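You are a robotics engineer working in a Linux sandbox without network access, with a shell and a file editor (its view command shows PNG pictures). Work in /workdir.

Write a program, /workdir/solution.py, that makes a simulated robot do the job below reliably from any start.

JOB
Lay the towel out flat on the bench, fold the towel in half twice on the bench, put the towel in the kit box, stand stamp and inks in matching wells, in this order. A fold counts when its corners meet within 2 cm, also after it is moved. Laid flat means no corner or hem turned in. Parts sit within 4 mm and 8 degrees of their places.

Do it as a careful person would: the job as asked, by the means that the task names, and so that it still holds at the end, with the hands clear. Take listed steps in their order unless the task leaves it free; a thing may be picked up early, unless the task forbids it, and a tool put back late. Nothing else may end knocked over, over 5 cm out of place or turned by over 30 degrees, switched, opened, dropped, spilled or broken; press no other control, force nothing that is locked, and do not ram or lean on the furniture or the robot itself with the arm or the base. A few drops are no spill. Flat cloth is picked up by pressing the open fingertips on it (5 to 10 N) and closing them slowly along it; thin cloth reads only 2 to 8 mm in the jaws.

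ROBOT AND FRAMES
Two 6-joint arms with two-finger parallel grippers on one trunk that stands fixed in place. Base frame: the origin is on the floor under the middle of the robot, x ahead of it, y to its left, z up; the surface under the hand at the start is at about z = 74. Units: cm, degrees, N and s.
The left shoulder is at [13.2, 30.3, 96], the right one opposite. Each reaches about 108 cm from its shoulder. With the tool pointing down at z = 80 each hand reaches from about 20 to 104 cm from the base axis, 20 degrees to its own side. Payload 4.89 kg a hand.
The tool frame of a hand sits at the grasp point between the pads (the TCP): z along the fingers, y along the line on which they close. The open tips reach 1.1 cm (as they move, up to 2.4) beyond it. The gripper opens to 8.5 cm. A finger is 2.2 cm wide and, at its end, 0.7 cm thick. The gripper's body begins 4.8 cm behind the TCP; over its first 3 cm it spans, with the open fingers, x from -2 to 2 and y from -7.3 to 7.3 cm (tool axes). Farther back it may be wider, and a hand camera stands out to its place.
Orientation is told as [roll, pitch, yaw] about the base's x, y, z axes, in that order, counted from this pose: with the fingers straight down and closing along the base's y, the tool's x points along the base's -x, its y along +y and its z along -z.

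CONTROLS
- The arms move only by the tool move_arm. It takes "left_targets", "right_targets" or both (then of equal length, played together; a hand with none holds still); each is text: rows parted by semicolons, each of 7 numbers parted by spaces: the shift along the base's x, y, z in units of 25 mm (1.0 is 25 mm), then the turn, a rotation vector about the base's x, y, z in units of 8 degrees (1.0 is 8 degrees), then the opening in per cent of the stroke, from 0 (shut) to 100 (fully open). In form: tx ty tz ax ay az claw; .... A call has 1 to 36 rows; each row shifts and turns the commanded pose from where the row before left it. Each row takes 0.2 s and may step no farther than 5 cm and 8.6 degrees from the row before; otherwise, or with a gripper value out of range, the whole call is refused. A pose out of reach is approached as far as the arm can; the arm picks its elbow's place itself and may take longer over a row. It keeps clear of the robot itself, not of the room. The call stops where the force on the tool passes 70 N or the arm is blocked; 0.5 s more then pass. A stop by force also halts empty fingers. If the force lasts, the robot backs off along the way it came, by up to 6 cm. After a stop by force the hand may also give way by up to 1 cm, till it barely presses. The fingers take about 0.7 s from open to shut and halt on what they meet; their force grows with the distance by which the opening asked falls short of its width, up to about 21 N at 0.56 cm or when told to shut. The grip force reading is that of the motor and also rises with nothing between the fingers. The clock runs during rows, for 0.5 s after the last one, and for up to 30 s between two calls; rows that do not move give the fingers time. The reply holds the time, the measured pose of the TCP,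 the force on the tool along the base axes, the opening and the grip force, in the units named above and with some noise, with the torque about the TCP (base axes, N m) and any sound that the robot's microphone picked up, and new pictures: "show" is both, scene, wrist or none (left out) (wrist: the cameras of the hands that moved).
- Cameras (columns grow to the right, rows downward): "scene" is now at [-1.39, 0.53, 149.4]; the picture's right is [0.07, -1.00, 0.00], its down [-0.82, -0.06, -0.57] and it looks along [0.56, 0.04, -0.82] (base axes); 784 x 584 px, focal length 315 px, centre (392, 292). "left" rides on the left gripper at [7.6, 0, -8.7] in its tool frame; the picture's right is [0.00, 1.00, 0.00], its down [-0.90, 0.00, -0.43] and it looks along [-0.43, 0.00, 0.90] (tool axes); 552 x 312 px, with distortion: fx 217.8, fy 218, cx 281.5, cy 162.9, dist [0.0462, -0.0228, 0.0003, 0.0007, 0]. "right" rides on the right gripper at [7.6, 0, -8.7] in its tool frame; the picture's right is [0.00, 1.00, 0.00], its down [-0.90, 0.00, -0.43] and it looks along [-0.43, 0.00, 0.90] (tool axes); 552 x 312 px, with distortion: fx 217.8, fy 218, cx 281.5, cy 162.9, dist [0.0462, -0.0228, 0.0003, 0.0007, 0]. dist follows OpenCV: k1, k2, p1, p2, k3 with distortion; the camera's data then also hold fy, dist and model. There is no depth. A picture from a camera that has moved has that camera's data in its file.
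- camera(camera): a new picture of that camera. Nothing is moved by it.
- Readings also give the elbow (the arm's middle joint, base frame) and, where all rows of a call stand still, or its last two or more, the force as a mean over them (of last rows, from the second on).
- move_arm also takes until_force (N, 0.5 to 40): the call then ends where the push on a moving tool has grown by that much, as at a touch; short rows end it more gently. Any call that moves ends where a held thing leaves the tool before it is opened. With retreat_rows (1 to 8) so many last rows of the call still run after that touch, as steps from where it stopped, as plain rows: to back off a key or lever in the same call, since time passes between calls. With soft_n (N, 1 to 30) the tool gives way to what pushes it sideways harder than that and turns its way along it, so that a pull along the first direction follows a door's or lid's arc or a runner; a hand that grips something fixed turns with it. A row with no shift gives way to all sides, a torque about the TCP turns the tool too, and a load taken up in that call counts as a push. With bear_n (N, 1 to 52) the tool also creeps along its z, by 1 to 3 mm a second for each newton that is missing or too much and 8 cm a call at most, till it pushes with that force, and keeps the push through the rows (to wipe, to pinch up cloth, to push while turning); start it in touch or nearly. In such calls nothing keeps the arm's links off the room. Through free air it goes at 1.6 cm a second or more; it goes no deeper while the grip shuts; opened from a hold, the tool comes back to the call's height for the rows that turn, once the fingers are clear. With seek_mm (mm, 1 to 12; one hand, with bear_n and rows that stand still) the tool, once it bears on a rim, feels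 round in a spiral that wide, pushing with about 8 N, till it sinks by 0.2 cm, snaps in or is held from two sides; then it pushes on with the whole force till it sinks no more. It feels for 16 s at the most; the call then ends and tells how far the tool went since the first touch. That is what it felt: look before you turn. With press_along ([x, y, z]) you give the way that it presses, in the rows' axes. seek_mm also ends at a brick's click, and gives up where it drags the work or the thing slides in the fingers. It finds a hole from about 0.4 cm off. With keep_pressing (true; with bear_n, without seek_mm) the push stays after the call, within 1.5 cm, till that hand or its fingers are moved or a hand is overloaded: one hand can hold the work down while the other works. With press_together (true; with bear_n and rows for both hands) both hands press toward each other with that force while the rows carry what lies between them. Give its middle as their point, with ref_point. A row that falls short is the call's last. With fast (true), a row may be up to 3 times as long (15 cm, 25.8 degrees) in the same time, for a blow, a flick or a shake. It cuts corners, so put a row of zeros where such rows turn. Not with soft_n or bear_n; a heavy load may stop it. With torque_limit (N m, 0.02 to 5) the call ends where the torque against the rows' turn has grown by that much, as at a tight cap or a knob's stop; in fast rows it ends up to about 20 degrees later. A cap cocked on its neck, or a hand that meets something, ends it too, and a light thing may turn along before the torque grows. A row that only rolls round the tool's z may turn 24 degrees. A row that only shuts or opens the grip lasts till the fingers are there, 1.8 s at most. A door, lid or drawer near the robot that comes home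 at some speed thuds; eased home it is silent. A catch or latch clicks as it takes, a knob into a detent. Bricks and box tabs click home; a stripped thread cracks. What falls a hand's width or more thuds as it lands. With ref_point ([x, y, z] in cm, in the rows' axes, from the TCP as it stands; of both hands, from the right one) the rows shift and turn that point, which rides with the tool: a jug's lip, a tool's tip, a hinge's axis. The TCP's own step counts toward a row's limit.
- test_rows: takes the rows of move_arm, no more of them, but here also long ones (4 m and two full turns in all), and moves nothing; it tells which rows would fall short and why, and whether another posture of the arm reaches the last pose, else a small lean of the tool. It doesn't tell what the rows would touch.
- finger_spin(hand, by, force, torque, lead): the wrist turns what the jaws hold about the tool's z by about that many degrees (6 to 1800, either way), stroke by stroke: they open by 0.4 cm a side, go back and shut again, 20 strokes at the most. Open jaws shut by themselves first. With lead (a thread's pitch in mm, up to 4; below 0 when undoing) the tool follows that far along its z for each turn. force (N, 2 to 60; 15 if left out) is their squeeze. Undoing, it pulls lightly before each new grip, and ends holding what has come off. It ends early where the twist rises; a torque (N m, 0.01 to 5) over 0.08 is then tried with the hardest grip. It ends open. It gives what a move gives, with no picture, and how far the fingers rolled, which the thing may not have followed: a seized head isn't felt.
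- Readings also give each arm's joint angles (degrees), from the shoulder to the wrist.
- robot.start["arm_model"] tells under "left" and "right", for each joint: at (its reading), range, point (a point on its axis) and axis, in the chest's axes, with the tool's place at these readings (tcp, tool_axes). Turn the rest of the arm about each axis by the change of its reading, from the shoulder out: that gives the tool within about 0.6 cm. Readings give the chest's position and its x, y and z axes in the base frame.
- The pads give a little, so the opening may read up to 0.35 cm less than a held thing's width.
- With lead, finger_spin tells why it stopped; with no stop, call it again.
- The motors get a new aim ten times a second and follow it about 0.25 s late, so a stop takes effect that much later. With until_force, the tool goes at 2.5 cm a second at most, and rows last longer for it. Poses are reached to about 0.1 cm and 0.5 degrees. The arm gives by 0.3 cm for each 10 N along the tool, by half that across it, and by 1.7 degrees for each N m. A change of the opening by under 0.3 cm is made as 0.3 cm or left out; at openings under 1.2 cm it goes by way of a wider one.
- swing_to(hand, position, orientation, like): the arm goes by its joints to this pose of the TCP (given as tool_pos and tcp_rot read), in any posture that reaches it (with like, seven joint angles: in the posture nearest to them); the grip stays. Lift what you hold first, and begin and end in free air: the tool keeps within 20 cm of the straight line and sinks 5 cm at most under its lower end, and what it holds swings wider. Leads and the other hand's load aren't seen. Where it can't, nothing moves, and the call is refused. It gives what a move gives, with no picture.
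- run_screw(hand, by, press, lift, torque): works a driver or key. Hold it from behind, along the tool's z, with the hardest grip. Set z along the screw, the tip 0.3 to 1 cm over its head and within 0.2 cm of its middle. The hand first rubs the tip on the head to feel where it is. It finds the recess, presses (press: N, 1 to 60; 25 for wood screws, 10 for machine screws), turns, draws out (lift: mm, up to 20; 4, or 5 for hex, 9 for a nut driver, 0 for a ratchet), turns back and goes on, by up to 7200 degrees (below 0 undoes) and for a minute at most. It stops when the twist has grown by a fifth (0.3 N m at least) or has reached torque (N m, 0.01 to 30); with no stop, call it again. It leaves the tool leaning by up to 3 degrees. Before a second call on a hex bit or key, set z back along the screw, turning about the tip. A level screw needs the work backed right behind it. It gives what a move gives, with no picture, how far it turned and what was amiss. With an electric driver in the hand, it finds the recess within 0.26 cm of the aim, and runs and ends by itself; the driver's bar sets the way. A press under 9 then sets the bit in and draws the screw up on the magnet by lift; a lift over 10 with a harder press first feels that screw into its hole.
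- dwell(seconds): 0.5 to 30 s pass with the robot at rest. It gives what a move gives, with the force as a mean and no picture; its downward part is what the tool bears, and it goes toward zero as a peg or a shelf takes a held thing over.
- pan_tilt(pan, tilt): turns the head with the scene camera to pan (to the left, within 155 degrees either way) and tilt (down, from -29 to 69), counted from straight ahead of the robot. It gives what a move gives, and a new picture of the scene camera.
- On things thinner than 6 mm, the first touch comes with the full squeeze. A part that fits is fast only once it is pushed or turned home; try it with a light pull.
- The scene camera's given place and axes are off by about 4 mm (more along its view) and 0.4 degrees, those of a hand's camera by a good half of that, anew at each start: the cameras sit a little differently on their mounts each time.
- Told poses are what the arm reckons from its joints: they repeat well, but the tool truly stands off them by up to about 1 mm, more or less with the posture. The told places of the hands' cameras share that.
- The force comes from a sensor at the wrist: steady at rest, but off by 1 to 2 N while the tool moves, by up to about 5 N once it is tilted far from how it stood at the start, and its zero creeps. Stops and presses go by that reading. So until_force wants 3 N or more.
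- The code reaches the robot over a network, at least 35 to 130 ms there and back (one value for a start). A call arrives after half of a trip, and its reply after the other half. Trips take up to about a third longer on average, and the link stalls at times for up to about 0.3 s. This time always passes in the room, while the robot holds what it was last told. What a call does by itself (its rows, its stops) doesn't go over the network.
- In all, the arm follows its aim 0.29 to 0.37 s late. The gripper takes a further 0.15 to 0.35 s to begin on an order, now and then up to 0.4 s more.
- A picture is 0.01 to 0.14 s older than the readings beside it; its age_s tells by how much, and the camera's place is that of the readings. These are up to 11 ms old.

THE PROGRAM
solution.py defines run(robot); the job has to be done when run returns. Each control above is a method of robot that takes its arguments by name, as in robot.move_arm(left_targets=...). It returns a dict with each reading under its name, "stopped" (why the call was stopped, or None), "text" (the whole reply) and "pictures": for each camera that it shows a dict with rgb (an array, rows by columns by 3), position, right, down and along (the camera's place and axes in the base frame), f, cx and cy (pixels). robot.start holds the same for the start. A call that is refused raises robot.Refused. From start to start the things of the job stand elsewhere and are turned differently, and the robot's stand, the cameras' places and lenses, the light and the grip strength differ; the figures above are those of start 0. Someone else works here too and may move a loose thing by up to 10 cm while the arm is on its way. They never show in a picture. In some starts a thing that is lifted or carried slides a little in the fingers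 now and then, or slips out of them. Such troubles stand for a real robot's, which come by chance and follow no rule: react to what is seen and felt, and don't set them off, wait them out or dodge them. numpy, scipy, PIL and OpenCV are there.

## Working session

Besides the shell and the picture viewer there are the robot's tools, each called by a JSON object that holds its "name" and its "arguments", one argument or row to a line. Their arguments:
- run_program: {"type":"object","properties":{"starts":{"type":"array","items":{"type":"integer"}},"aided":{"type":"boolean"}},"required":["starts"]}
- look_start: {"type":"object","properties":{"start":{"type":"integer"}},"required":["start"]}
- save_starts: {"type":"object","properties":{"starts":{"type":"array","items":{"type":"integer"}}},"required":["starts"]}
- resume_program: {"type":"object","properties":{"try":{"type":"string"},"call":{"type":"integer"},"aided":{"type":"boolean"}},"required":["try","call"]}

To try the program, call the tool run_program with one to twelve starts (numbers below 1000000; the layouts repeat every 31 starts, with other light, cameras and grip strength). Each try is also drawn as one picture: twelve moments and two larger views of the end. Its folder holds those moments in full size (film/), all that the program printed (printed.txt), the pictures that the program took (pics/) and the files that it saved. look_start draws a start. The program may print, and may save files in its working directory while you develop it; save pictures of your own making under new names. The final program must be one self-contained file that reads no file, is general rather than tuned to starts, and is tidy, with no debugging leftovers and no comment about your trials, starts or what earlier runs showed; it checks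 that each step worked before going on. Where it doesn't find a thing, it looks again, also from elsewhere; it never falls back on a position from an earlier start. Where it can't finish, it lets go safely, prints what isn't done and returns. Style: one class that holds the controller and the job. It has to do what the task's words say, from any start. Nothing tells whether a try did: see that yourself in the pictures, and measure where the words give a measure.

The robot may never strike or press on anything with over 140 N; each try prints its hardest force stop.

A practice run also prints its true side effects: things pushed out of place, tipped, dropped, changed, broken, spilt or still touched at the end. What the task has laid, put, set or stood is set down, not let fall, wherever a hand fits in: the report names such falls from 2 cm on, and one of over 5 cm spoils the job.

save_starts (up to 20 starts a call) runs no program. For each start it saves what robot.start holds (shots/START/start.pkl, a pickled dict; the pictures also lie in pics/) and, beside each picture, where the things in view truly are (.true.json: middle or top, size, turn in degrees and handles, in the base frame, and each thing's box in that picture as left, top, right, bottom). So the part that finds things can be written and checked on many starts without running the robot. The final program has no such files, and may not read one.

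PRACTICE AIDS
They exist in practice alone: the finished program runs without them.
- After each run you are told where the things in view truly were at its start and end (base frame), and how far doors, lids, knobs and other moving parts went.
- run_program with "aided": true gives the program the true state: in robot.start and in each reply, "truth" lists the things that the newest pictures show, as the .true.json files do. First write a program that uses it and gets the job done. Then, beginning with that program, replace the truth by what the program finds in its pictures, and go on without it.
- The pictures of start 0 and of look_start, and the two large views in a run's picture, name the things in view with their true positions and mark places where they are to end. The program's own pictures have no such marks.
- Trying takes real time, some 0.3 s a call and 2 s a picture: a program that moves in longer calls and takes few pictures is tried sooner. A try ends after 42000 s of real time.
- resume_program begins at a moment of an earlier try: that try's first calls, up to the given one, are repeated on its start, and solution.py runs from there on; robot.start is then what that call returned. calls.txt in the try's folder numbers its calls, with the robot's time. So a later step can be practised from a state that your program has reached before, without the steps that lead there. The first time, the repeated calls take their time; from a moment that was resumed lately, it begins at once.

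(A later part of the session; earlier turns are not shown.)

```bash
cd /workdir && cat > dev/dbt.py <<'EOF'
# doubts of the pairs at each round: python3 dev/dbt.py 157_265 ...
import sys,re; sys.path.insert(0,'dev')
from off import *
def rounds(run):
    pics=[]
    for l in open('runs/%s_start%s/log.txt'%tuple(run.split('_'))):
        m=re.match(r'(\d+) t\d+ r\d+ lay_flat/find_towel/look_at',l)
        if m: pics.append(int(m[1]))
        if l.startswith('>> SEEN') and pics:
            L=[load(run,n) for n in pics]; j=L[-1][0]; s=j.silhouette([p for _,p in L],j.towel_near,55,.15); yield pics[-1],j,s; pics=[]
def name(j,t):
    K=np.array(j.truth['towel']['own_corners'])[:,:2]; d=np.linalg.norm(K-t.point,axis=1); return str(d.argmin()) if d.min()<4 else '-'
if __name__=='__main__':
  for run in sys.argv[1:]:
    for n,j,s in rounds(run):
        if .42<s.area/TOWEL_AREA<.65:
            print(run,n,'a%d'%(s.area/16.27),*['%s%s s%d d%.1f b%.1f,%.1f w%.1f%s;'%(*[name(j,t) for t in p.ends],j.gap(p.ends[0].point,p.ends[1].point),p.doubt,*[t.blunt for t in p.ends],j.runs_with_weave(s,p.ends[0].point,p.ends[1].point),'' if j.best_pair([p]) else ' NO') for p in j.likely_pairs(s)[:3]])
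EOF
OMP_NUM_THREADS=1 python3 dev/dbt.py 157_265 157_253 157_267 157_256; sed -n '/def viewpoint/,/^$/p' src/20_see.py; nproc
```

```text
157_265 51 a55 32 s46 d2.0 b0.5,0.1 w-0.1; 02 s47 d2.1 b0.0,0.1 w0.5; 3- s46 d2.3 b0.5,0.5 w0.0;
157_265 77 a49 20 s43 d2.5 b0.0,0.0 w0.1; 32 s46 d2.6 b0.0,0.0 w-0.1; -2 s46 d3.0 b1.6,0.0 w0.0;
157_265 113 a47 32 s42 d2.6 b0.1,0.0 w0.0; 20 s43 d2.7 b0.0,0.0 w-0.0; 10 s40 d3.9 b0.9,0.0 w0.3;
157_265 147 a46 32 s42 d1.7 b0.0,0.0 w0.3; 20 s41 d3.1 b0.0,0.0 w0.0; -2 s44 d4.0 b1.2,0.0 w0.1;
157_265 175 a43 -2 s47 d1.8 b0.8,0.0 w-0.0; -2 s48 d2.2 b0.8,0.0 w-0.0; 32 s43 d2.7 b0.0,0.0 w-0.0;
157_253 64 a51 32 s45 d1.8 b0.3,0.0 w0.0; 01 s44 d1.9 b0.0,1.5 w0.7; 01 s41 d2.2 b0.0,1.2 w0.6;
157_253 93 a44 02 s55 d1.7 b0.0,0.0 w-0.1; 32 s42 d2.8 b0.3,0.0 w0.1;
157_253 114 a57 01 s44 d1.1 b0.0,1.3 w0.9 NO; 01 s48 d2.1 b0.0,1.6 w0.8 NO; 32 s44 d2.3 b0.6,0.0 w-0.1;
157_253 122 a52 01 s43 d1.9 b0.0,1.6 w0.6 NO; 32 s44 d2.0 b0.5,0.0 w-0.1; 01 s39 d2.0 b0.0,1.2 w0.8 NO;
157_253 129 a47 02 s49 d2.2 b0.0,0.0 w-0.1; 32 s44 d3.1 b0.7,0.0 w-0.1; -2 s45 d4.4 b1.6,0.0 w-0.6;
157_253 154 a53 32 s46 d1.4 b0.6,0.0 w0.4; 01 s42 d2.0 b0.0,1.5 w0.8; 01 s39 d2.5 b0.0,1.4 w0.8;
157_253 191 a62 32 s47 d1.4 b0.3,0.0 w0.9; 02 s57 d3.9 b0.2,0.0 w-0.6; 10 s40 d3.9 b1.0,0.2 w-0.3;
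157_253 387 a54 10 s41 d1.3 b0.9,0.0 w0.9; 23 s41 d1.6 b0.0,0.9 w0.6; 20 s51 d5.2 b0.0,0.0 w0.0 NO;
157_267 60 a47 01 s41 d0.8 b0.3,0.2 w0.9 NO; 01 s41 d2.2 b0.8,0.2 w0.7; 02 s53 d3.5 b0.3,0.0 w0.1 NO;
157_267 67 a43 02 s45 d3.5 b0.8,0.0 w0.2; 0- s46 d3.8 b0.0,0.8 w-0.2; 02 s49 d3.8 b0.0,0.0 w0.1;
157_267 103 a56 01 s44 d0.0 b0.2,0.2 w0.9; 1- s44 d0.9 b0.2,0.5 w0.7; 2- s48 d2.4 b0.0,0.5 w-0.0;
157_256 25 a48 02 s56 d1.7 b0.0,0.0 w0.7; 0- s54 d2.8 b0.0,1.3 w-0.0; -2 s43 d3.8 b1.4,0.0 w-0.6;
157_256 48 a58 01 s45 d0.5 b0.0,0.3 w0.7; 32 s45 d1.8 b0.3,0.0 w0.1; 02 s57 d5.2 b0.0,0.0 w-0.2 NO;
157_256 289 a43 32 s45 d-0.1 b0.3,0.0 w0.9; -- s44 d1.8 b0.3,0.6 w0.9; -2 s48 d2.8 b0.3,0.0 w0.4;
157_256 318 a61 32 s46 d1.7 b0.7,0.0 w0.9; 31 s44 d2.1 b0.7,0.8 w0.5; -2 s49 d2.9 b0.1,0.0 w0.1;
157_256 342 a60 02 s46 d1.3 b0.0,0.0 w0.8; 01 s45 d1.5 b0.0,0.8 w0.5; -2 s48 d1.6 b0.1,0.0 w0.4;
157_256 366 a49 01 s45 d2.1 b0.0,0.7 w0.7; 02 s46 d2.6 b0.0,0.0 w-0.0; 32 s42 d3.0 b0.7,0.0 w0.5;
    def viewpoint(self, hand, target, distance, yaws):
        """The most upright pose whose camera has the target in view, clear of the fingers."""
        outward = self.unit(target[:2] - self.arms[hand].base[:2])
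        for lean in range(0, 75, 3):
            for yaw in yaws:
                pose = self.at(target, 0.0, yaw, lean * outward)
                sight, mount = self.turn_of(pose).apply([[0.15, 0, -0.99], CAMERA_MOUNT])
                pose[:3] = np.append(target[:2], BENCH_Z) - distance * sight - mount
                pose[2] = max(pose[2], BENCH_Z + 9)
                if self.comfortable(hand, pose):
                    return pose
        return pose

2
```

```bash
cd /workdir && cat > dev/hg.py <<'EOF'
import sys,re; sys.path.insert(0,'dev')
from off import *
for run in sys.argv[1:]:
    d='runs/%s_start%s'%tuple(run.split('_')); L=open(d+'/log.txt').read(); n0=int(re.findall(r'>> K bx.pin (\d+)',L)[0]); n1=int(re.findall(r'>> K bx.hang (\d+)',L)[0])
    S={s[0]:s for s in recs(d)}; print(run)
    K=np.array(S[n1][3]['towel']['own_corners']); top=K[:,2].argmax(); order=[top,3-top]
    for n in (n0-2,n0-1,n0,n0+1,n1,n1+1,n1+3):
        j=KitJob(SimpleNamespace(start=S[n][2])); K=np.array(S[n][3]['towel']['own_corners'])[order]; P={h:j.pose(h)[:3] for h in HANDS}
        if n==n0-2: h=min(HANDS,key=lambda h:j.gap(P[h],K[1]))
        if n in(n0-2,n1,n1+1):
            u=j.unit(P[h]-P[OTHER[h]]); w=np.cross([0,0,1],u)*SIDE[h]; O=P[h]; A=np.array([w,u,[0,0,1]])
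        print('  ',n-n0,'hand',np.round(A@(P[h]-O),1),'top',np.round(A@(K[0]-O),1),'inner',np.round(A@(K[1]-O),1),np.round(np.linalg.norm(K-P[h],axis=1),1))
EOF
python3 dev/hg.py 157_256 157_276 156_156 155_94 | tr -s ' '; ls runs/157_start256/film | head -14
```

```text
157_256
 -2 hand [0. 0. 0.] top [22.5 -0.1 0.7] inner [22.4 -0. 0.6] [22.5 22.4]
 -1 hand [1.9 0.1 0.2] top [22.5 0.1 0.7] inner [22.4 0.2 0.5] [20.7 20.6]
 0 hand [ 1.9 -0. 1.7] top [22.5 0.2 0.7] inner [22.6 0.2 0.5] [20.6 20.8]
 1 hand [ 1.9 -0.1 5.9] top [20.8 0.6 0.7] inner [21.1 0.5 0.5] [19.6 19.9]
 3 hand [0. 0. 0.] top [ 2.9 1.7 -19.5] inner [ 0.9 -0.3 -22.1] [19.8 22.1]
 4 hand [0. 0. 0.] top [19.2 2.2 -1.2] inner [20.9 0.4 -0.6] [19.3 20.9]
 6 hand [ 0.2 12.1 10.9] top [19. 2.1 -1.2] inner [20.7 0.3 -0.6] [24.6 26.3]
157_276
 -2 hand [0. 0. 0.] top [22.2 -0.4 1. ] inner [22.8 -0.8 1.1] [22.3 22.9]
 -1 hand [ 1.7 -0.1 0.2] top [22.3 -0.4 0.9] inner [22.8 -0.8 1.1] [20.6 21.1]
 0 hand [ 2. -0.1 1.6] top [22.5 -0.3 0.9] inner [23.1 -0.7 1.1] [20.6 21.2]
 1 hand [ 1.9 -0. 5.8] top [20.8 -0.1 0.9] inner [21.4 -0.4 1.1] [19.6 20.1]
 2 hand [0. 0. 0.] top [ 2. 0.6 -20.5] inner [ 0.5 -0.6 -22.2] [20.6 22.2]
 3 hand [0. 0. 0.] top [19.7 1.3 -0.8] inner [21. 0. 0.] [19.7 21.1]
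 5 hand [ 0. 12. 11.1] top [19.4 1.3 -0.8] inner [20.8 0.1 0. ] [25.1 26.3]
156_156
 -2 hand [0. 0. 0.] top [22.8 0.4 0.2] inner [23.4 0.3 0. ] [22.8 23.4]
 -1 hand [ 1.7 -0. 0.2] top [22.7 0.5 0.2] inner [23.3 0.4 0. ] [20.9 21.5]
 0 hand [ 2. -0. 1.7] top [22.7 0.5 0.2] inner [23.3 0.4 0. ] [20.8 21.4]
 1 hand [2. 0. 5.8] top [21. 0.8 0.2] inner [21.6 0.7 0. ] [19.8 20.5]
 2 hand [0. 0. 0.] top [ -0.3 0.3 -21. ] inner [ -0.4 -0.4 -22.7] [21. 22.7]
 3 hand [0. 0. 0.] top [20.2 1.2 -1.1] inner [21.1 0.9 -1.2] [20.3 21.2]
 5 hand [ 0.1 12.1 10.9] top [20.2 1.2 -1.1] inner [21.1 0.9 -1.2] [25.9 26.7]
155_94
 -2 hand [0. 0. 0.] top [20.8 -0.9 0.4] inner [20.9 -1. 0.4] [20.9 21. ]
 -1 hand [0. 0. 0.] top [20.8 -0.9 0.4] inner [20.9 -1. 0.4] [20.9 21. ]
 0 hand [0. 0. 0.] top [20.8 -0.9 0.4] inner [20.9 -1. 0.4] [20.9 21. ]
 1 hand [0.2 0. 5.2] top [19.4 -0.7 0.4] inner [19.5 -0.8 0.4] [19.8 19.9]
 2 hand [0. 0. 0.] top [ 0.1 -0.4 -21. ] inner [ -1.2 -1.7 -21.9] [21. 22.]
 3 hand [0. 0. 0.] top [20.2 -0.1 -0.6] inner [20.6 -0.2 -0.8] [20.2 20.6]
 5 hand [-0. 12.2 11. ] top [20. -0.2 -0.6] inner [20.4 -0.2 -0.8] [26.2 26.6]
00_0s.png
01_34s.png
02_68s.png
03_112s.png
04_164s.png
05_237s.png
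06_335s.png
07_458s.png
08_621s.png
09_728s.png
10_855s.png
11_1001s.png
```

```bash
cd /workdir && cat > dev/ho.py <<'EOF'
import sys,glob,re,json,numpy as np
for f in sorted(glob.glob('runs/15[567]*/log.txt')):
    o=[]; off=None
    for l in open(f):
        if l.startswith('>> K f1.see'): D=np.array(json.loads(l.split()[4])); off=off or '%+.1f%+.1f'%tuple(D[:,0])
        if l.startswith('>> TRY') and ' f2 ' in l: w=l.split(); o.append('(%s,%s,%s %s%s)%s/%s'%(*w[4:8],w[9],w[11],w[13][-3:]))
        if l.startswith('>> K f2.hang') and '155' in f: o.append(l.split('w')[-1].strip())
    if o: print(f[5:-8].replace('start',''),off,*[x.replace('0.','.') for x in o])
EOF
python3 dev/ho.py; python3 dev/top.py 0,0,9 157_267:349 157_267:374 157_267:393 157_260:371 157_260:351 157_262:153 157_262:173 157_250:268
```

```text
155_125 +0.1+0.1 .2 .56
155_156 +0.1+0.1 .23 .2
155_187 +0.5+0.2 .29 .25
155_200 +3.4+1.0 .19 .32
155_223 +0.8-0.0 .4 .32
155_94 -0.0+0.1 .35 .47
156_125 +0.3-0.2 (-.45,2.1,10 l0).20>.20/.31 (-.2,1.7,10 l0).25>.25/.31 (-.2,2.1,6 l0).20>.20/.53 (-.2,2.1,10 l0).20>.20/.45
156_151 -0.0+0.0 (-.2,2.1,6 r-7).19>.19/.38 (-.2,2.1,10 r-7).26>.26/.29 (-.45,2.1,10 r-7).26>.26/.29 (-.2,1.7,10 r-7).19>.19/.35
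156_156 +0.4+0.1 (-.2,1.7,10 r-7).20>.20/.29 (-.2,2.1,6 r-7).20>.20/.29 (-.2,2.1,10 r-7).20>.20/.32 (-.45,2.1,10 r-7).20>.20/.41 (-.2,1.7,10 r-7).20>.20/.29 (-.2,2.1,6 r-7).35>.35/.29
156_200 -0.1-0.2 (-.2,2.1,6 l-7).58>.58/.35 (-.2,2.1,10 l-7).70>.64/.38
156_223 +0.2-0.1 (-.2,2.1,10 r-7).60>.60/.32
156_224 -0.4-0.5 (-.2,2.1,6 r0).32>.15/.32 (-.2,2.1,10 r0).44>.41/.48
156_94 +0.3+0.1 (-.2,1.7,10 l0).20>.20/.35 (-.2,2.1,6 l0).65>.20/.35 (-.2,2.1,10 l0).35>.25/.45 (-.45,2.1,10 l0).25>.25/.33 (-.2,1.7,10 l0).28>.28/.35
157_250 +0.2-0.2 (.35,2.15,10 l-7).20>.20/.44 (-.1,2.15,16 l-7).32>.32/.60 (.35,2.55,16 l-7).60>.36/.28
157_256 -0.1-0.6 (.35,2.15,10 r0).44>.44/.32
157_260 -0.2+0.0 (.35,2.15,16 l-7).24>.24/.60 (-.1,2.55,10 l-7).72>.32/.36 (.35,2.15,10 l-7)1.00>.96/.32
157_262 -0.3-3.0 (.35,2.15,16 r-7).48>.21/.48 (-.1,2.55,10 r-7).27>.27/.53 (.35,2.15,10 r-7).48>.21/.32 (-.1,2.15,16 r-7).21>.21/.67 (.35,2.55,16 r-7).36>.36/.32
157_267 +0.2-0.0 (.35,2.55,16 r-7).76>.23/.27 (-.1,2.15,10 r-7).23>.23/.49 (.35,2.55,10 r-7).19>.19/.30 (-.1,2.55,16 r-7).19>.19/.30
157_276 -0.5-1.8 (.35,2.55,10 r0).36>.36/.27
157_277 +0.3-0.1 (.35,2.15,16 l-7).52>.20/.32 (-.1,2.55,10 l-7).56>.52/.28
```

View /workdir/tmp/a.png

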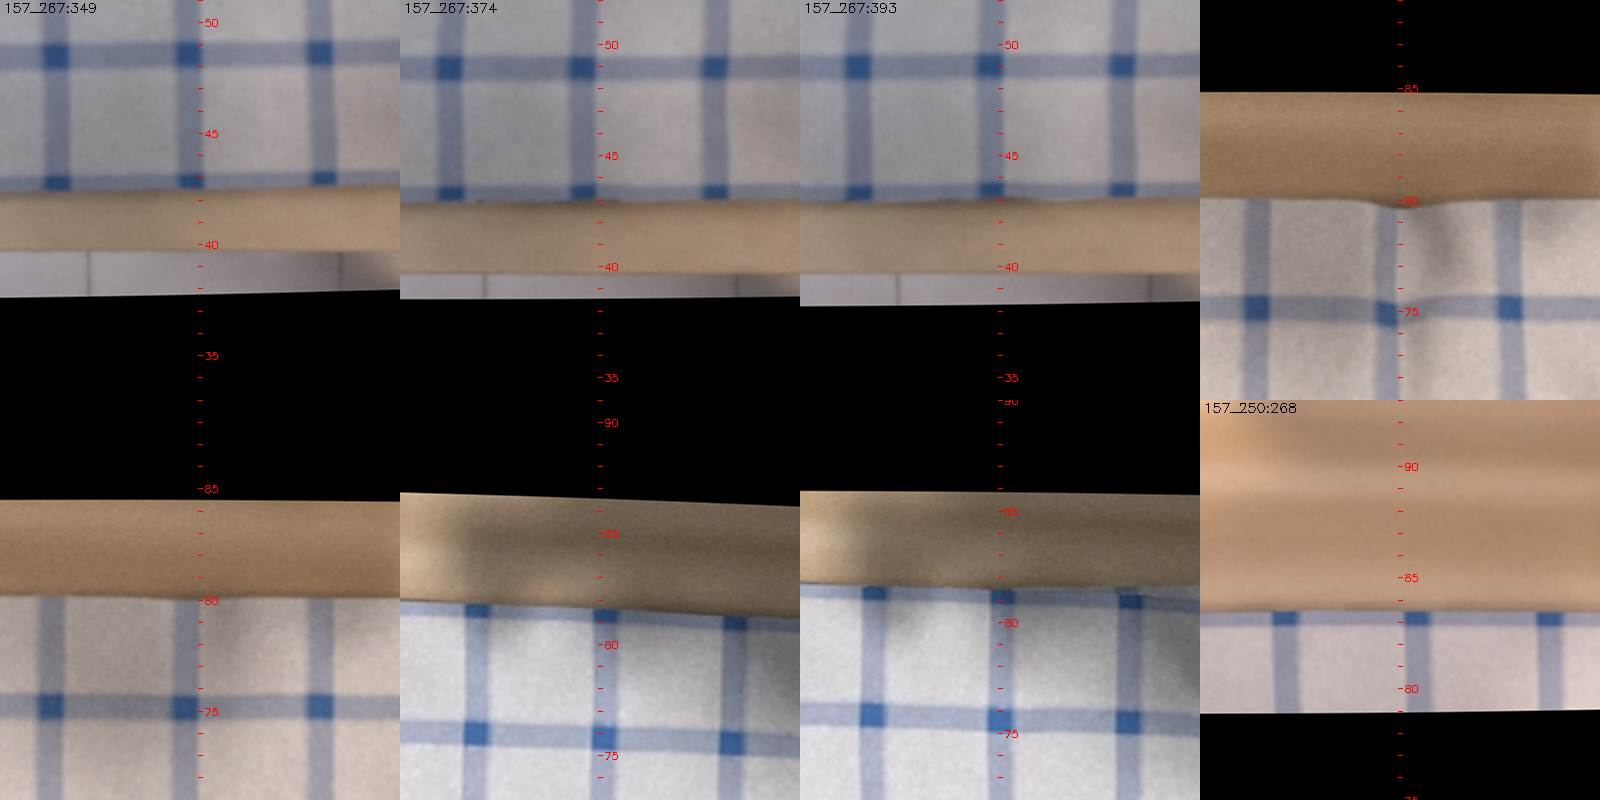

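```bash
cd /workdir && cat > dev/scans.py <<'EOF'
# recompute the outlines of all scans: python3 dev/scans.py out.pkl 157_265 ...
import sys,re; sys.path.insert(0,'dev')
from off import *
R=[]
for run in sys.argv[2:]:
    d='runs/%s_start%s'%tuple(run.split('_')); S={s[0]:s for s in recs(d)}; cams=[n for n,s in S.items() if s[1] in('camera','pan_tilt')]; P=dict(zip(cams,sorted(glob.glob(d+'/pics/*.png'))[-len(cams):]))
    j=KitJob(SimpleNamespace(start=S[0][2])); vars(j).update(pickle.load(open(sorted(glob.glob(d+'/ctx*.pkl'))[1],'rb'))); pics=[]
    for l in open(d+'/log.txt'):
        m=re.match(r'(\d+) t\d+ r\d+ \S*/scan (left|right)',l)
        if m: pics.append(int(m[1]))
        if l.startswith('>> CORN scan') and pics:
            L=[]
            for n in pics:
                J=json.load(open(P[n][:-4]+'.json')); J['rgb']=cv2.imread(P[n])[...,::-1]; L.append(j.prepared(P[n][:-4].split('_')[-1],J))
            K=np.array(S[n][3]['towel']['own_corners']); s=j.silhouette(L,K[:,:2].mean(0),33,.1); pics=[]
            R.append(dict(run=run,n=n,outline=s.outline,cut=s.cut,centre=s.centre,K=K,site=j.site))
pickle.dump(R,open(sys.argv[1],'wb'))
EOF
time (OMP_NUM_THREADS=1 python3 dev/scans.py tmp/s1.pkl 157_250 157_251 157_253 157_256 157_260 157_262 & OMP_NUM_THREADS=1 python3 dev/scans.py tmp/s2.pkl 157_267 157_269 157_276 157_277 157_266; wait)
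cat > dev/loc.py <<'EOF'
import sys; sys.path.insert(0,'dev')
from off import *
j=job(6); R=sum((pickle.load(open('tmp/s%d.pkl'%i,'rb')) for i in(1,2)),[]); T=[]
def local(o,c,a,b):
    L=[]
    for w,v in((a,b),(b,a)):
        s,t=((o-c)@np.c_[w,v]).T; p=o[(s>2.6)&(s<8)&(abs(t)<2.2)]
        if len(p)<5: return 9
        L.append(cv2.fitLine(np.float32(p),cv2.DIST_L2,0,.01,.01).reshape(2,2))
    return np.linalg.norm(o-j.crossing(*L),axis=1).min()
for r in R:
    j.site=r['site']; s=SimpleNamespace(**r); b=j.box_round(s)
    for i,c in enumerate(b.corners):
        a,e=j.unit(b.corners[i-3]-c),j.unit(b.corners[i-1]-c); k=r['K'][np.linalg.norm(r['K'][:,:2]-c,axis=1).argmin()]
        inside=cv2.pointPolygonTest(np.float32(s.outline),tuple(k[:2]),True)
        T.append((b.missing[i],local(s.outline,c,a,e),j.gap(k,c),k[2]-74.1,j.gap(k,c)-b.missing[i],int(r['run'][4:]),r['n'],i))
T=np.array(T); f=lambda M:' '.join('%.1f/%.1f'%(t[0],t[1]) for t in M[np.argsort(M[:,0])]).replace('0.','.')
print('tucked',f(T[(T[:,4]>.55)&(T[:,3]<.35)&(T[:,0]<1.5)&(T[:,2]>1.5)]))
print('clean',f(T[(T[:,4]<=.4)&(T[:,3]<.35)&(T[:,0]>.75)]))
C=T[(T[:,4]<=.4)&(T[:,3]<.35)]; print(len(C),np.percentile(C[:,1],[50,90,97,100]))
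print('standing, offset<1.2',f(T[(T[:,3]>=.35)&(T[:,2]<1.2)&(T[:,0]>.75)]))
print('standing, offset>1.2',f(T[(T[:,3]>=.35)&(T[:,2]>=1.2)&(T[:,0]<1.5)]))
EOF
python3 dev/loc.py
```

```text
tucked .2/.4 .8/1.1 .8/.4 1.0/1.5 1.0/1.4 1.1/1.1 1.1/1.1 1.1/1.4 1.2/1.1 1.2/1.4 1.2/1.1 1.2/1.1 1.3/13.5 1.3/1.5 1.3/1.6 1.3/1.6 1.3/1.6 1.3/1.5 1.4/1.4 1.4/1.3 1.4/1.3 1.5/1.5 1.5/1.4
clean .8/.7 .8/.3 .8/.2 .8/.6 .8/.1 .8/.2 .9/.2 .9/.1 .9/.1 .9/.3 .9/.1 .9/.0 1.0/.3 1.0/.4 1.0/.4 1.1/.1 1.1/.0 1.1/.5 1.1/.3 1.1/.4 1.1/.4 1.2/.1 1.3/.4 1.3/.4 1.7/.3 1.8/.2 1.8/.5 1.9/.2 2.3/.3
157 [0.29 0.47 0.68 0.86]
standing, offset<1.2 .8/.5 .8/.4 .8/.4 .8/.3 .8/.3 .8/1.0 .8/.8 .9/.5 .9/.9 .9/.9 1.0/.1 1.0/.5 1.0/.7 1.0/1.3 1.0/1.3 1.0/1.1 1.0/.4 1.0/1.1 1.0/.8 1.1/.9 1.1/.9 1.1/1.2 1.1/1.0 1.3/.9 1.3/.6
standing, offset>1.2 .1/.2 .1/.3 .2/.1 .2/.3 .7/.5 .8/1.5 .8/1.5 .8/1.0 .9/1.6 .9/1.6 .9/.7 1.1/.8 1.2/1.3 1.2/.6 1.2/1.5 1.3/1.3 1.3/1.4 1.3/1.1 1.3/1.1 1.3/1.1 1.3/1.1 1.4/.4 1.4/1.2 1.4/1.6 1.4/1.1 1.5/1.7
real	0m34.666s
user	1m2.620s
sys	0m2.983s
```

```bash
cd /workdir && ls && wc -l src/*.py && cat src/00_head.py && cat src/80_run.py && cat dev/build.sh && cat dev/a.py
```

```text
__pycache__
dev
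pics
runs
shots
solution.py
src
src_bak_104
src_bak_125
src_bak_133
src_bak_139
src_bak_140
src_bak_142
src_bak_154
src_bak_156
start0
tmp
   192 src/00_head.py
   304 src/10_arm.py
   165 src/20_see.py
   223 src/30_survey.py
   192 src/40_towel_see.py
   454 src/50_towel_hold.py
   129 src/55_smooth.py
   387 src/60_fold.py
   194 src/70_parts.py
     3 src/80_run.py
  2243 total
"""Lay a towel flat, fold it twice, put it in the kit box, then seat the stamp and the inks.

Units are cm, degrees and N, in the base frame.  A hand's pose is six numbers: the point where
its shut fingertips meet, its yaw, and its lean (a level vector toward which the fingers point,
as long as the angle by which they leave the vertical).
"""
from itertools import combinations, permutations, product
from types import SimpleNamespace

import cv2
import numpy as np
from scipy import ndimage
from scipy.spatial.transform import Rotation

HANDS = ("left", "right")
SIDE = {"left": 1.0, "right": -1.0}
OTHER = {"left": "right", "right": "left"}
NEAR, FAR = -1, 1               # the towel's two long sides, and the ways toward them

BENCH_Z = 74.0
STROKE = 8.5                    # widest opening of the jaws
TIP = 2.4                       # from the TCP to the shut fingertips
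CAMERA_MOUNT = (-7.6, 0.0, 8.7 + TIP)   # a hand's camera, from its fingertips
FINGERTIP_HALVES = (0.9, 0.5)   # of the end face of the shut fingers
WRIST_RANGE = 168.0
MAX_LEAN = 42.0                 # at the bench; with more, the forearm comes down on things
TRUNK_FRONT = 26.0              # a wrist stays ahead of this
NEAREST_HOLD = 32.0             # a crease is carried no nearer to an arm's base
ARM_GAP = 2.5                   # least room between the two arms
ROOM = (15.0, 135.0, -105.0, 115.0)     # x and y bounds of the bench map
WOOD = np.array([1.17, 1.0, 0.815])     # the bench's colour in a balanced picture
WOOD_WARMTH = 0.35

TOWEL_LONG, TOWEL_SHORT = 47.3, 34.4
TOWEL_AREA = TOWEL_LONG * TOWEL_SHORT
TOWEL_DIAGONAL = float(np.hypot(TOWEL_LONG, TOWEL_SHORT))
PAD_LONG, PAD_SHORT = TOWEL_LONG / 2, TOWEL_SHORT / 2      # the towel, folded twice
FIRM = 0.135                    # jaws narrower than this hold cloth by its very edge
DOUBLED = 0.225                 # jaws wider than this hold more than one layer
FOURFOLD = 0.34                 # jaws wider than this hold a ridge of two layers
OUTLINE_STEP = 0.2
PATCH = np.array(list(product(np.linspace(-0.5, 0.5, 9), repeat=2)))    # points all over a unit square
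BITES = (2.6, 3.0, 3.8, 4.8)    # how much of a corner a pinch takes in, try after try
TOP_BITE = 3.3                  # a pinch this small takes only the top layer
TRAIL_WIDTHS = (7, 10, 13, 14, 14, 12, 10, 8, 6)    # room beside a trailed towel, tail to head
FLING = ((-24, 0), (-16, 0), (-8, 0), (0, 0), (0, -2), (-7, -9), (-14, -17), (-17, -20))    # ahead, up
HOVER = 0.12                    # of a smoothing finger above the cloth
GRIP_INSETS = {1: 2.2, 2: 1.4, 4: 1.6}      # of a pinch from the end of a crease, by the towel's layers
HEM_INSET = -0.2                # a pinch on two hems takes only their very edge
RIDGE_OPENING, WIDE_OPENING, RIDGE_FORCE = 4.6, 8.2, 10
CREASE_BITES = {1: 2.3, 2: 2.1, 4: 2.8}     # how much of a crease is in the jaws, by the towel's layers
PAD_THICKNESS = 0.3
# How far the outline of the folded towel may be from its rectangle: in its sides, at its corners.
ROUGH_TOLERANCE, STRIP_TOLERANCE, PAD_TOLERANCE = (5.0, 2.6), (1.35, 1.2), (1.65, 1.25)
TOWEL_TIME = 1600.0             # no new attempt at flattening the towel begins after this
DABS = np.arange(-6.6, 6.7, 2.2)            # along each half of the first fold
DAB_INSET = 1.3                 # of a dab from the edge of a fold
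TAUTNESS = 0.014                # by this share a carried crease is stretched
BAY_REACH = 13.1                # from the middle of the bay to where the last crease comes to lie
BRINK_ROOM = 28.0               # cloth can hang before a bench that is this far from the robot
# How a lifted crease comes down.  Each stage gives the way still to go and the height, both as
# a share of the hanging length and some cm, and then the tilt of the hands.
OVER_BRINK = ((1, 7, 1, 2, 0), (1, 6, 0.45, 0, 0), (0.6, 3, 0.37, 0, 20), (0.25, 3, 0, 2.5, 30), (0, 0, 0, 1.3, 30))
OVER_WALL = ((1, 7, 1, 1.5, 0), (1, 0, 1, -0.5, 0), (0.2, 0, 0.36, 0, 0), (0, -0.8, 0, 1.3, 0), (0, 0, 0, 1.3, 30))
WITH_SWING = ((1, 15, 1, 2, 0), (1, -3, 1, -6, 15), (0, 0, 0, 1.2, 30))
SWING = ((0.39, 0), (0, 0), (0.5, 0.125), (1, 1))      # shares ahead and down

WELL_PITCH, STAMP_PITCH = 5.4, 5.8
WELL_Z = BENCH_Z + 2.3          # top of the insert that holds the wells
RING_RADIUS = 2.47
CAP_RADIUS = 1.8
POT_HEIGHT = 4.9
STAMP_SIDE, BLOCK_HEIGHT, STAMP_HEIGHT = 3.8, 2.7, 6.3
KNOB_RADIUS = 1.28
TRAY_Z = BENCH_Z + 0.5          # floor of the tray, and of the box
BOX_HALF, BOX_DEPTH = 14.5, 3.1
BAY_HALVES = np.array([13.8, 10.5])     # of the box's compartment for the towel
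INKS = ("red", "yellow", "green", "blue")
PARTS = ("stamp", *INKS)
PART_HEIGHT = {"stamp": STAMP_HEIGHT, **dict.fromkeys(INKS, POT_HEIGHT)}
GRIP_HEIGHT = {"stamp": BLOCK_HEIGHT, **dict.fromkeys(INKS, 2.4)}    # fingertips above a part's foot


class KitJob:
    """Controls the two arms and carries out the job."""

    def __init__(self, robot):
        self.robot = robot
        self.state = dict(robot.start)
        self.opening = {hand: self.state[hand + "_grip_width"] for hand in HANDS}
        self.arms = {hand: self.measure_arm(robot.start["arm_model"][hand]) for hand in HANDS}
        self.mount_error = {"left": np.zeros(3), "right": np.zeros(3), "scene": np.zeros(3)}
        self.wood_seen = {camera: [] for camera in self.mount_error}
        self.bench = None
        self.box = None
        self.box_home = None
        self.parts = {}
        self.done = []
        self.site = None
        self.towel_near = None
        self.misses = []
        self.laid = []

    # ------------------------------------------------------------------ the job

    def work(self):
        """Do the steps in their order, take the hands away, and tell what isn't done."""
        if self.attempt(self.survey):
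            if self.attempt(self.stow_towel):
                for name in PARTS:
                    self.attempt(self.seat, name)
            else:
                self.attempt(self.put_down)
            self.attempt(self.park, *HANDS)
        undone = [name for name in ("towel", *PARTS) if name not in self.done]
        print("Not done: " + ", ".join(undone) if undone else "The job is done.")

    @staticmethod
    def attempt(step, *arguments):
        """Carry out a step, and tell why if it fails.  True if it worked."""
        try:
            step(*arguments)
        except RuntimeError as trouble:
            print(f"Given up: {trouble}.")
            return False
        return True

    def stow_towel(self):
        """Flatten, fold and box the towel; where one of these steps fails, begin again."""
        folded = False
        while "towel" not in self.done:
            shape = self.lay_flat(folded)
            try:
                self.box_towel(self.fold_across(self.fold_lengthwise(shape)))
                self.done.append("towel")
            except RuntimeError as trouble:
                print(f"Beginning the towel again: {trouble}.")
                self.attempt(self.put_down)
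                folded = True

    # ------------------------------------------------------------------ small geometry

    @staticmethod
    def changed(record, **fields):
        return SimpleNamespace(**{**vars(record), **fields})

    @staticmethod
    def unit(vector):
        vector = np.asarray(vector, float)
        return vector / np.maximum(np.linalg.norm(vector, axis=-1, keepdims=True), 1e-9)

    @staticmethod
    def heading(vector):
        return float(np.degrees(np.arctan2(vector[1], vector[0])))

    @staticmethod
    def toward(degrees):
        return np.array([np.cos(np.radians(degrees)), np.sin(np.radians(degrees))])

    @staticmethod
    def leftward(vector):
        return np.array([-vector[1], vector[0]])

    @staticmethod
    def wrap(degrees, period=360.0):
        return (degrees + period / 2) % period - period / 2

    @staticmethod
    def gap(a, b):
        return float(np.linalg.norm(np.asarray(a)[:2] - np.asarray(b)[:2]))

    @staticmethod
    def at(point, z, yaw, lean=(0.0, 0.0)):
        return np.array([point[0], point[1], z, yaw, lean[0], lean[1]], float)

    @staticmethod
    def shifted(pose, by=(0.0, 0.0), z=None):
        pose = np.array(pose, float)
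        pose[:2] += by
        if z is not None:
            pose[2] = z
        return pose

    @staticmethod
    def raised(pose, by):
        return pose + [0, 0, by, 0, 0, 0]

    def arc(self, first, last, profile):
        """Poses between two others, each given by its share of the way and its height."""
        return [self.shifted(first + share * (last - first), z=BENCH_Z + height)
                for share, height in profile]


def run(robot):
    KitJob(robot).work()
#!/bin/bash
# usage: build.sh [wrapper files]
cd /workdir; cat src/*.py > dev/core.py; cat dev/core.py "$@" > solution.py; python3 -m py_compile solution.py
python3 -c "import runpy; runpy.run_path(\"/workdir/solution.py\")"

TOWEL_TIME=3000; Dev.limit=1000; AGAIN=850; Dev.tries=0
TRIES=[(-.1,2.15,10),(.35,2.55,10),(-.1,2.55,16),(.35,2.15,16),(-.1,2.55,10),(.35,2.15,10),(-.1,2.15,16),(.35,2.55,16)]
@guarded
def run(j):
    P=j.robot.start['pictures']['scene']['position']; j.idx=int(abs(P[0])*100+.5)
    j.survey(); log('>> @site',j.site.centre,j.site.angle)
    j.stow_towel()
def _flat(j,*a):
    log('>> FLAT',j.n,'%d'%j.state['time']); j.call('pan_tilt',pan=j.heading(j.site.centre+j.box.centre),tilt=48.)
around('fold_lengthwise',_flat)
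def _boxed(j,*a):
    log('>> BOXED',j.n,round(j.state['time']))
    if j.state['time']<AGAIN: raise RuntimeError('again')
around('box_towel',None,_boxed)
def _lay(j,*a): j.phase=''
around('lay_flat',_lay)
def print(*a): log('>> ERR',*a)
def _skew(j,s,*a):
    b=j.box_round(s); k=C_(j)
    log('>> SKEW',j.n,'seen %+.1f %+.1f'%(j.gap(*b.corners[[0,2]])-58.49,j.gap(*b.corners[[1,3]])-58.49),'true %+.1f %+.1f'%(j.gap(k[0],k[2])-58.49,j.gap(k[1],k[3])-58.49),'top %.1f'%(j.truth['towel']['top_z']-74),'miss',F_(b.missing))
around('scan',None,_skew)
_pu=Dev.pick_up
def _try(j,p,grasp):
    global HEM_INSET,RIDGE_FORCE
    c=p.crease; t=(-.2,2.1,10)
    if c.layers==2: t=TRIES[(j.idx+j.tries)%len(TRIES)]; j.tries+=1
    HEM_INSET,CREASE_BITES[2],RIDGE_FORCE=t
    ok=_pu(j,p,grasp); G=p.holds[0]; h=max(G,key=lambda h:G[h].offset*c.hem)
    if c.layers>1: log('>> TRY',j.n,j.phase,*t,h[0],'lean',G[h].lean,'hem %.2f>%.2f'%(j.w0[h],j.width(h)),'closed %.2f>%.2f'%(j.w0[OTHER[h]],j.width(OTHER[h])),'F %.0f'%j.f0[h],'t%d'%j.state['time'])
    return ok
Dev.pick_up=_try
def _sw(j,*a): j.w0={h:j.width(h) for h in HANDS}; j.f0={h:j.state[h+'_force'][2] for h in HANDS}
around('pinch_crease',None,_sw); around('pinch_ridge',None,_sw)
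def _st(j,*a): j.phase='f1'; j.plan=j.plan1
around('stretch',_st)
def _p1(j,p):
    if p.crease.layers==1: j.plan1=p
around('fly',_p1)
```

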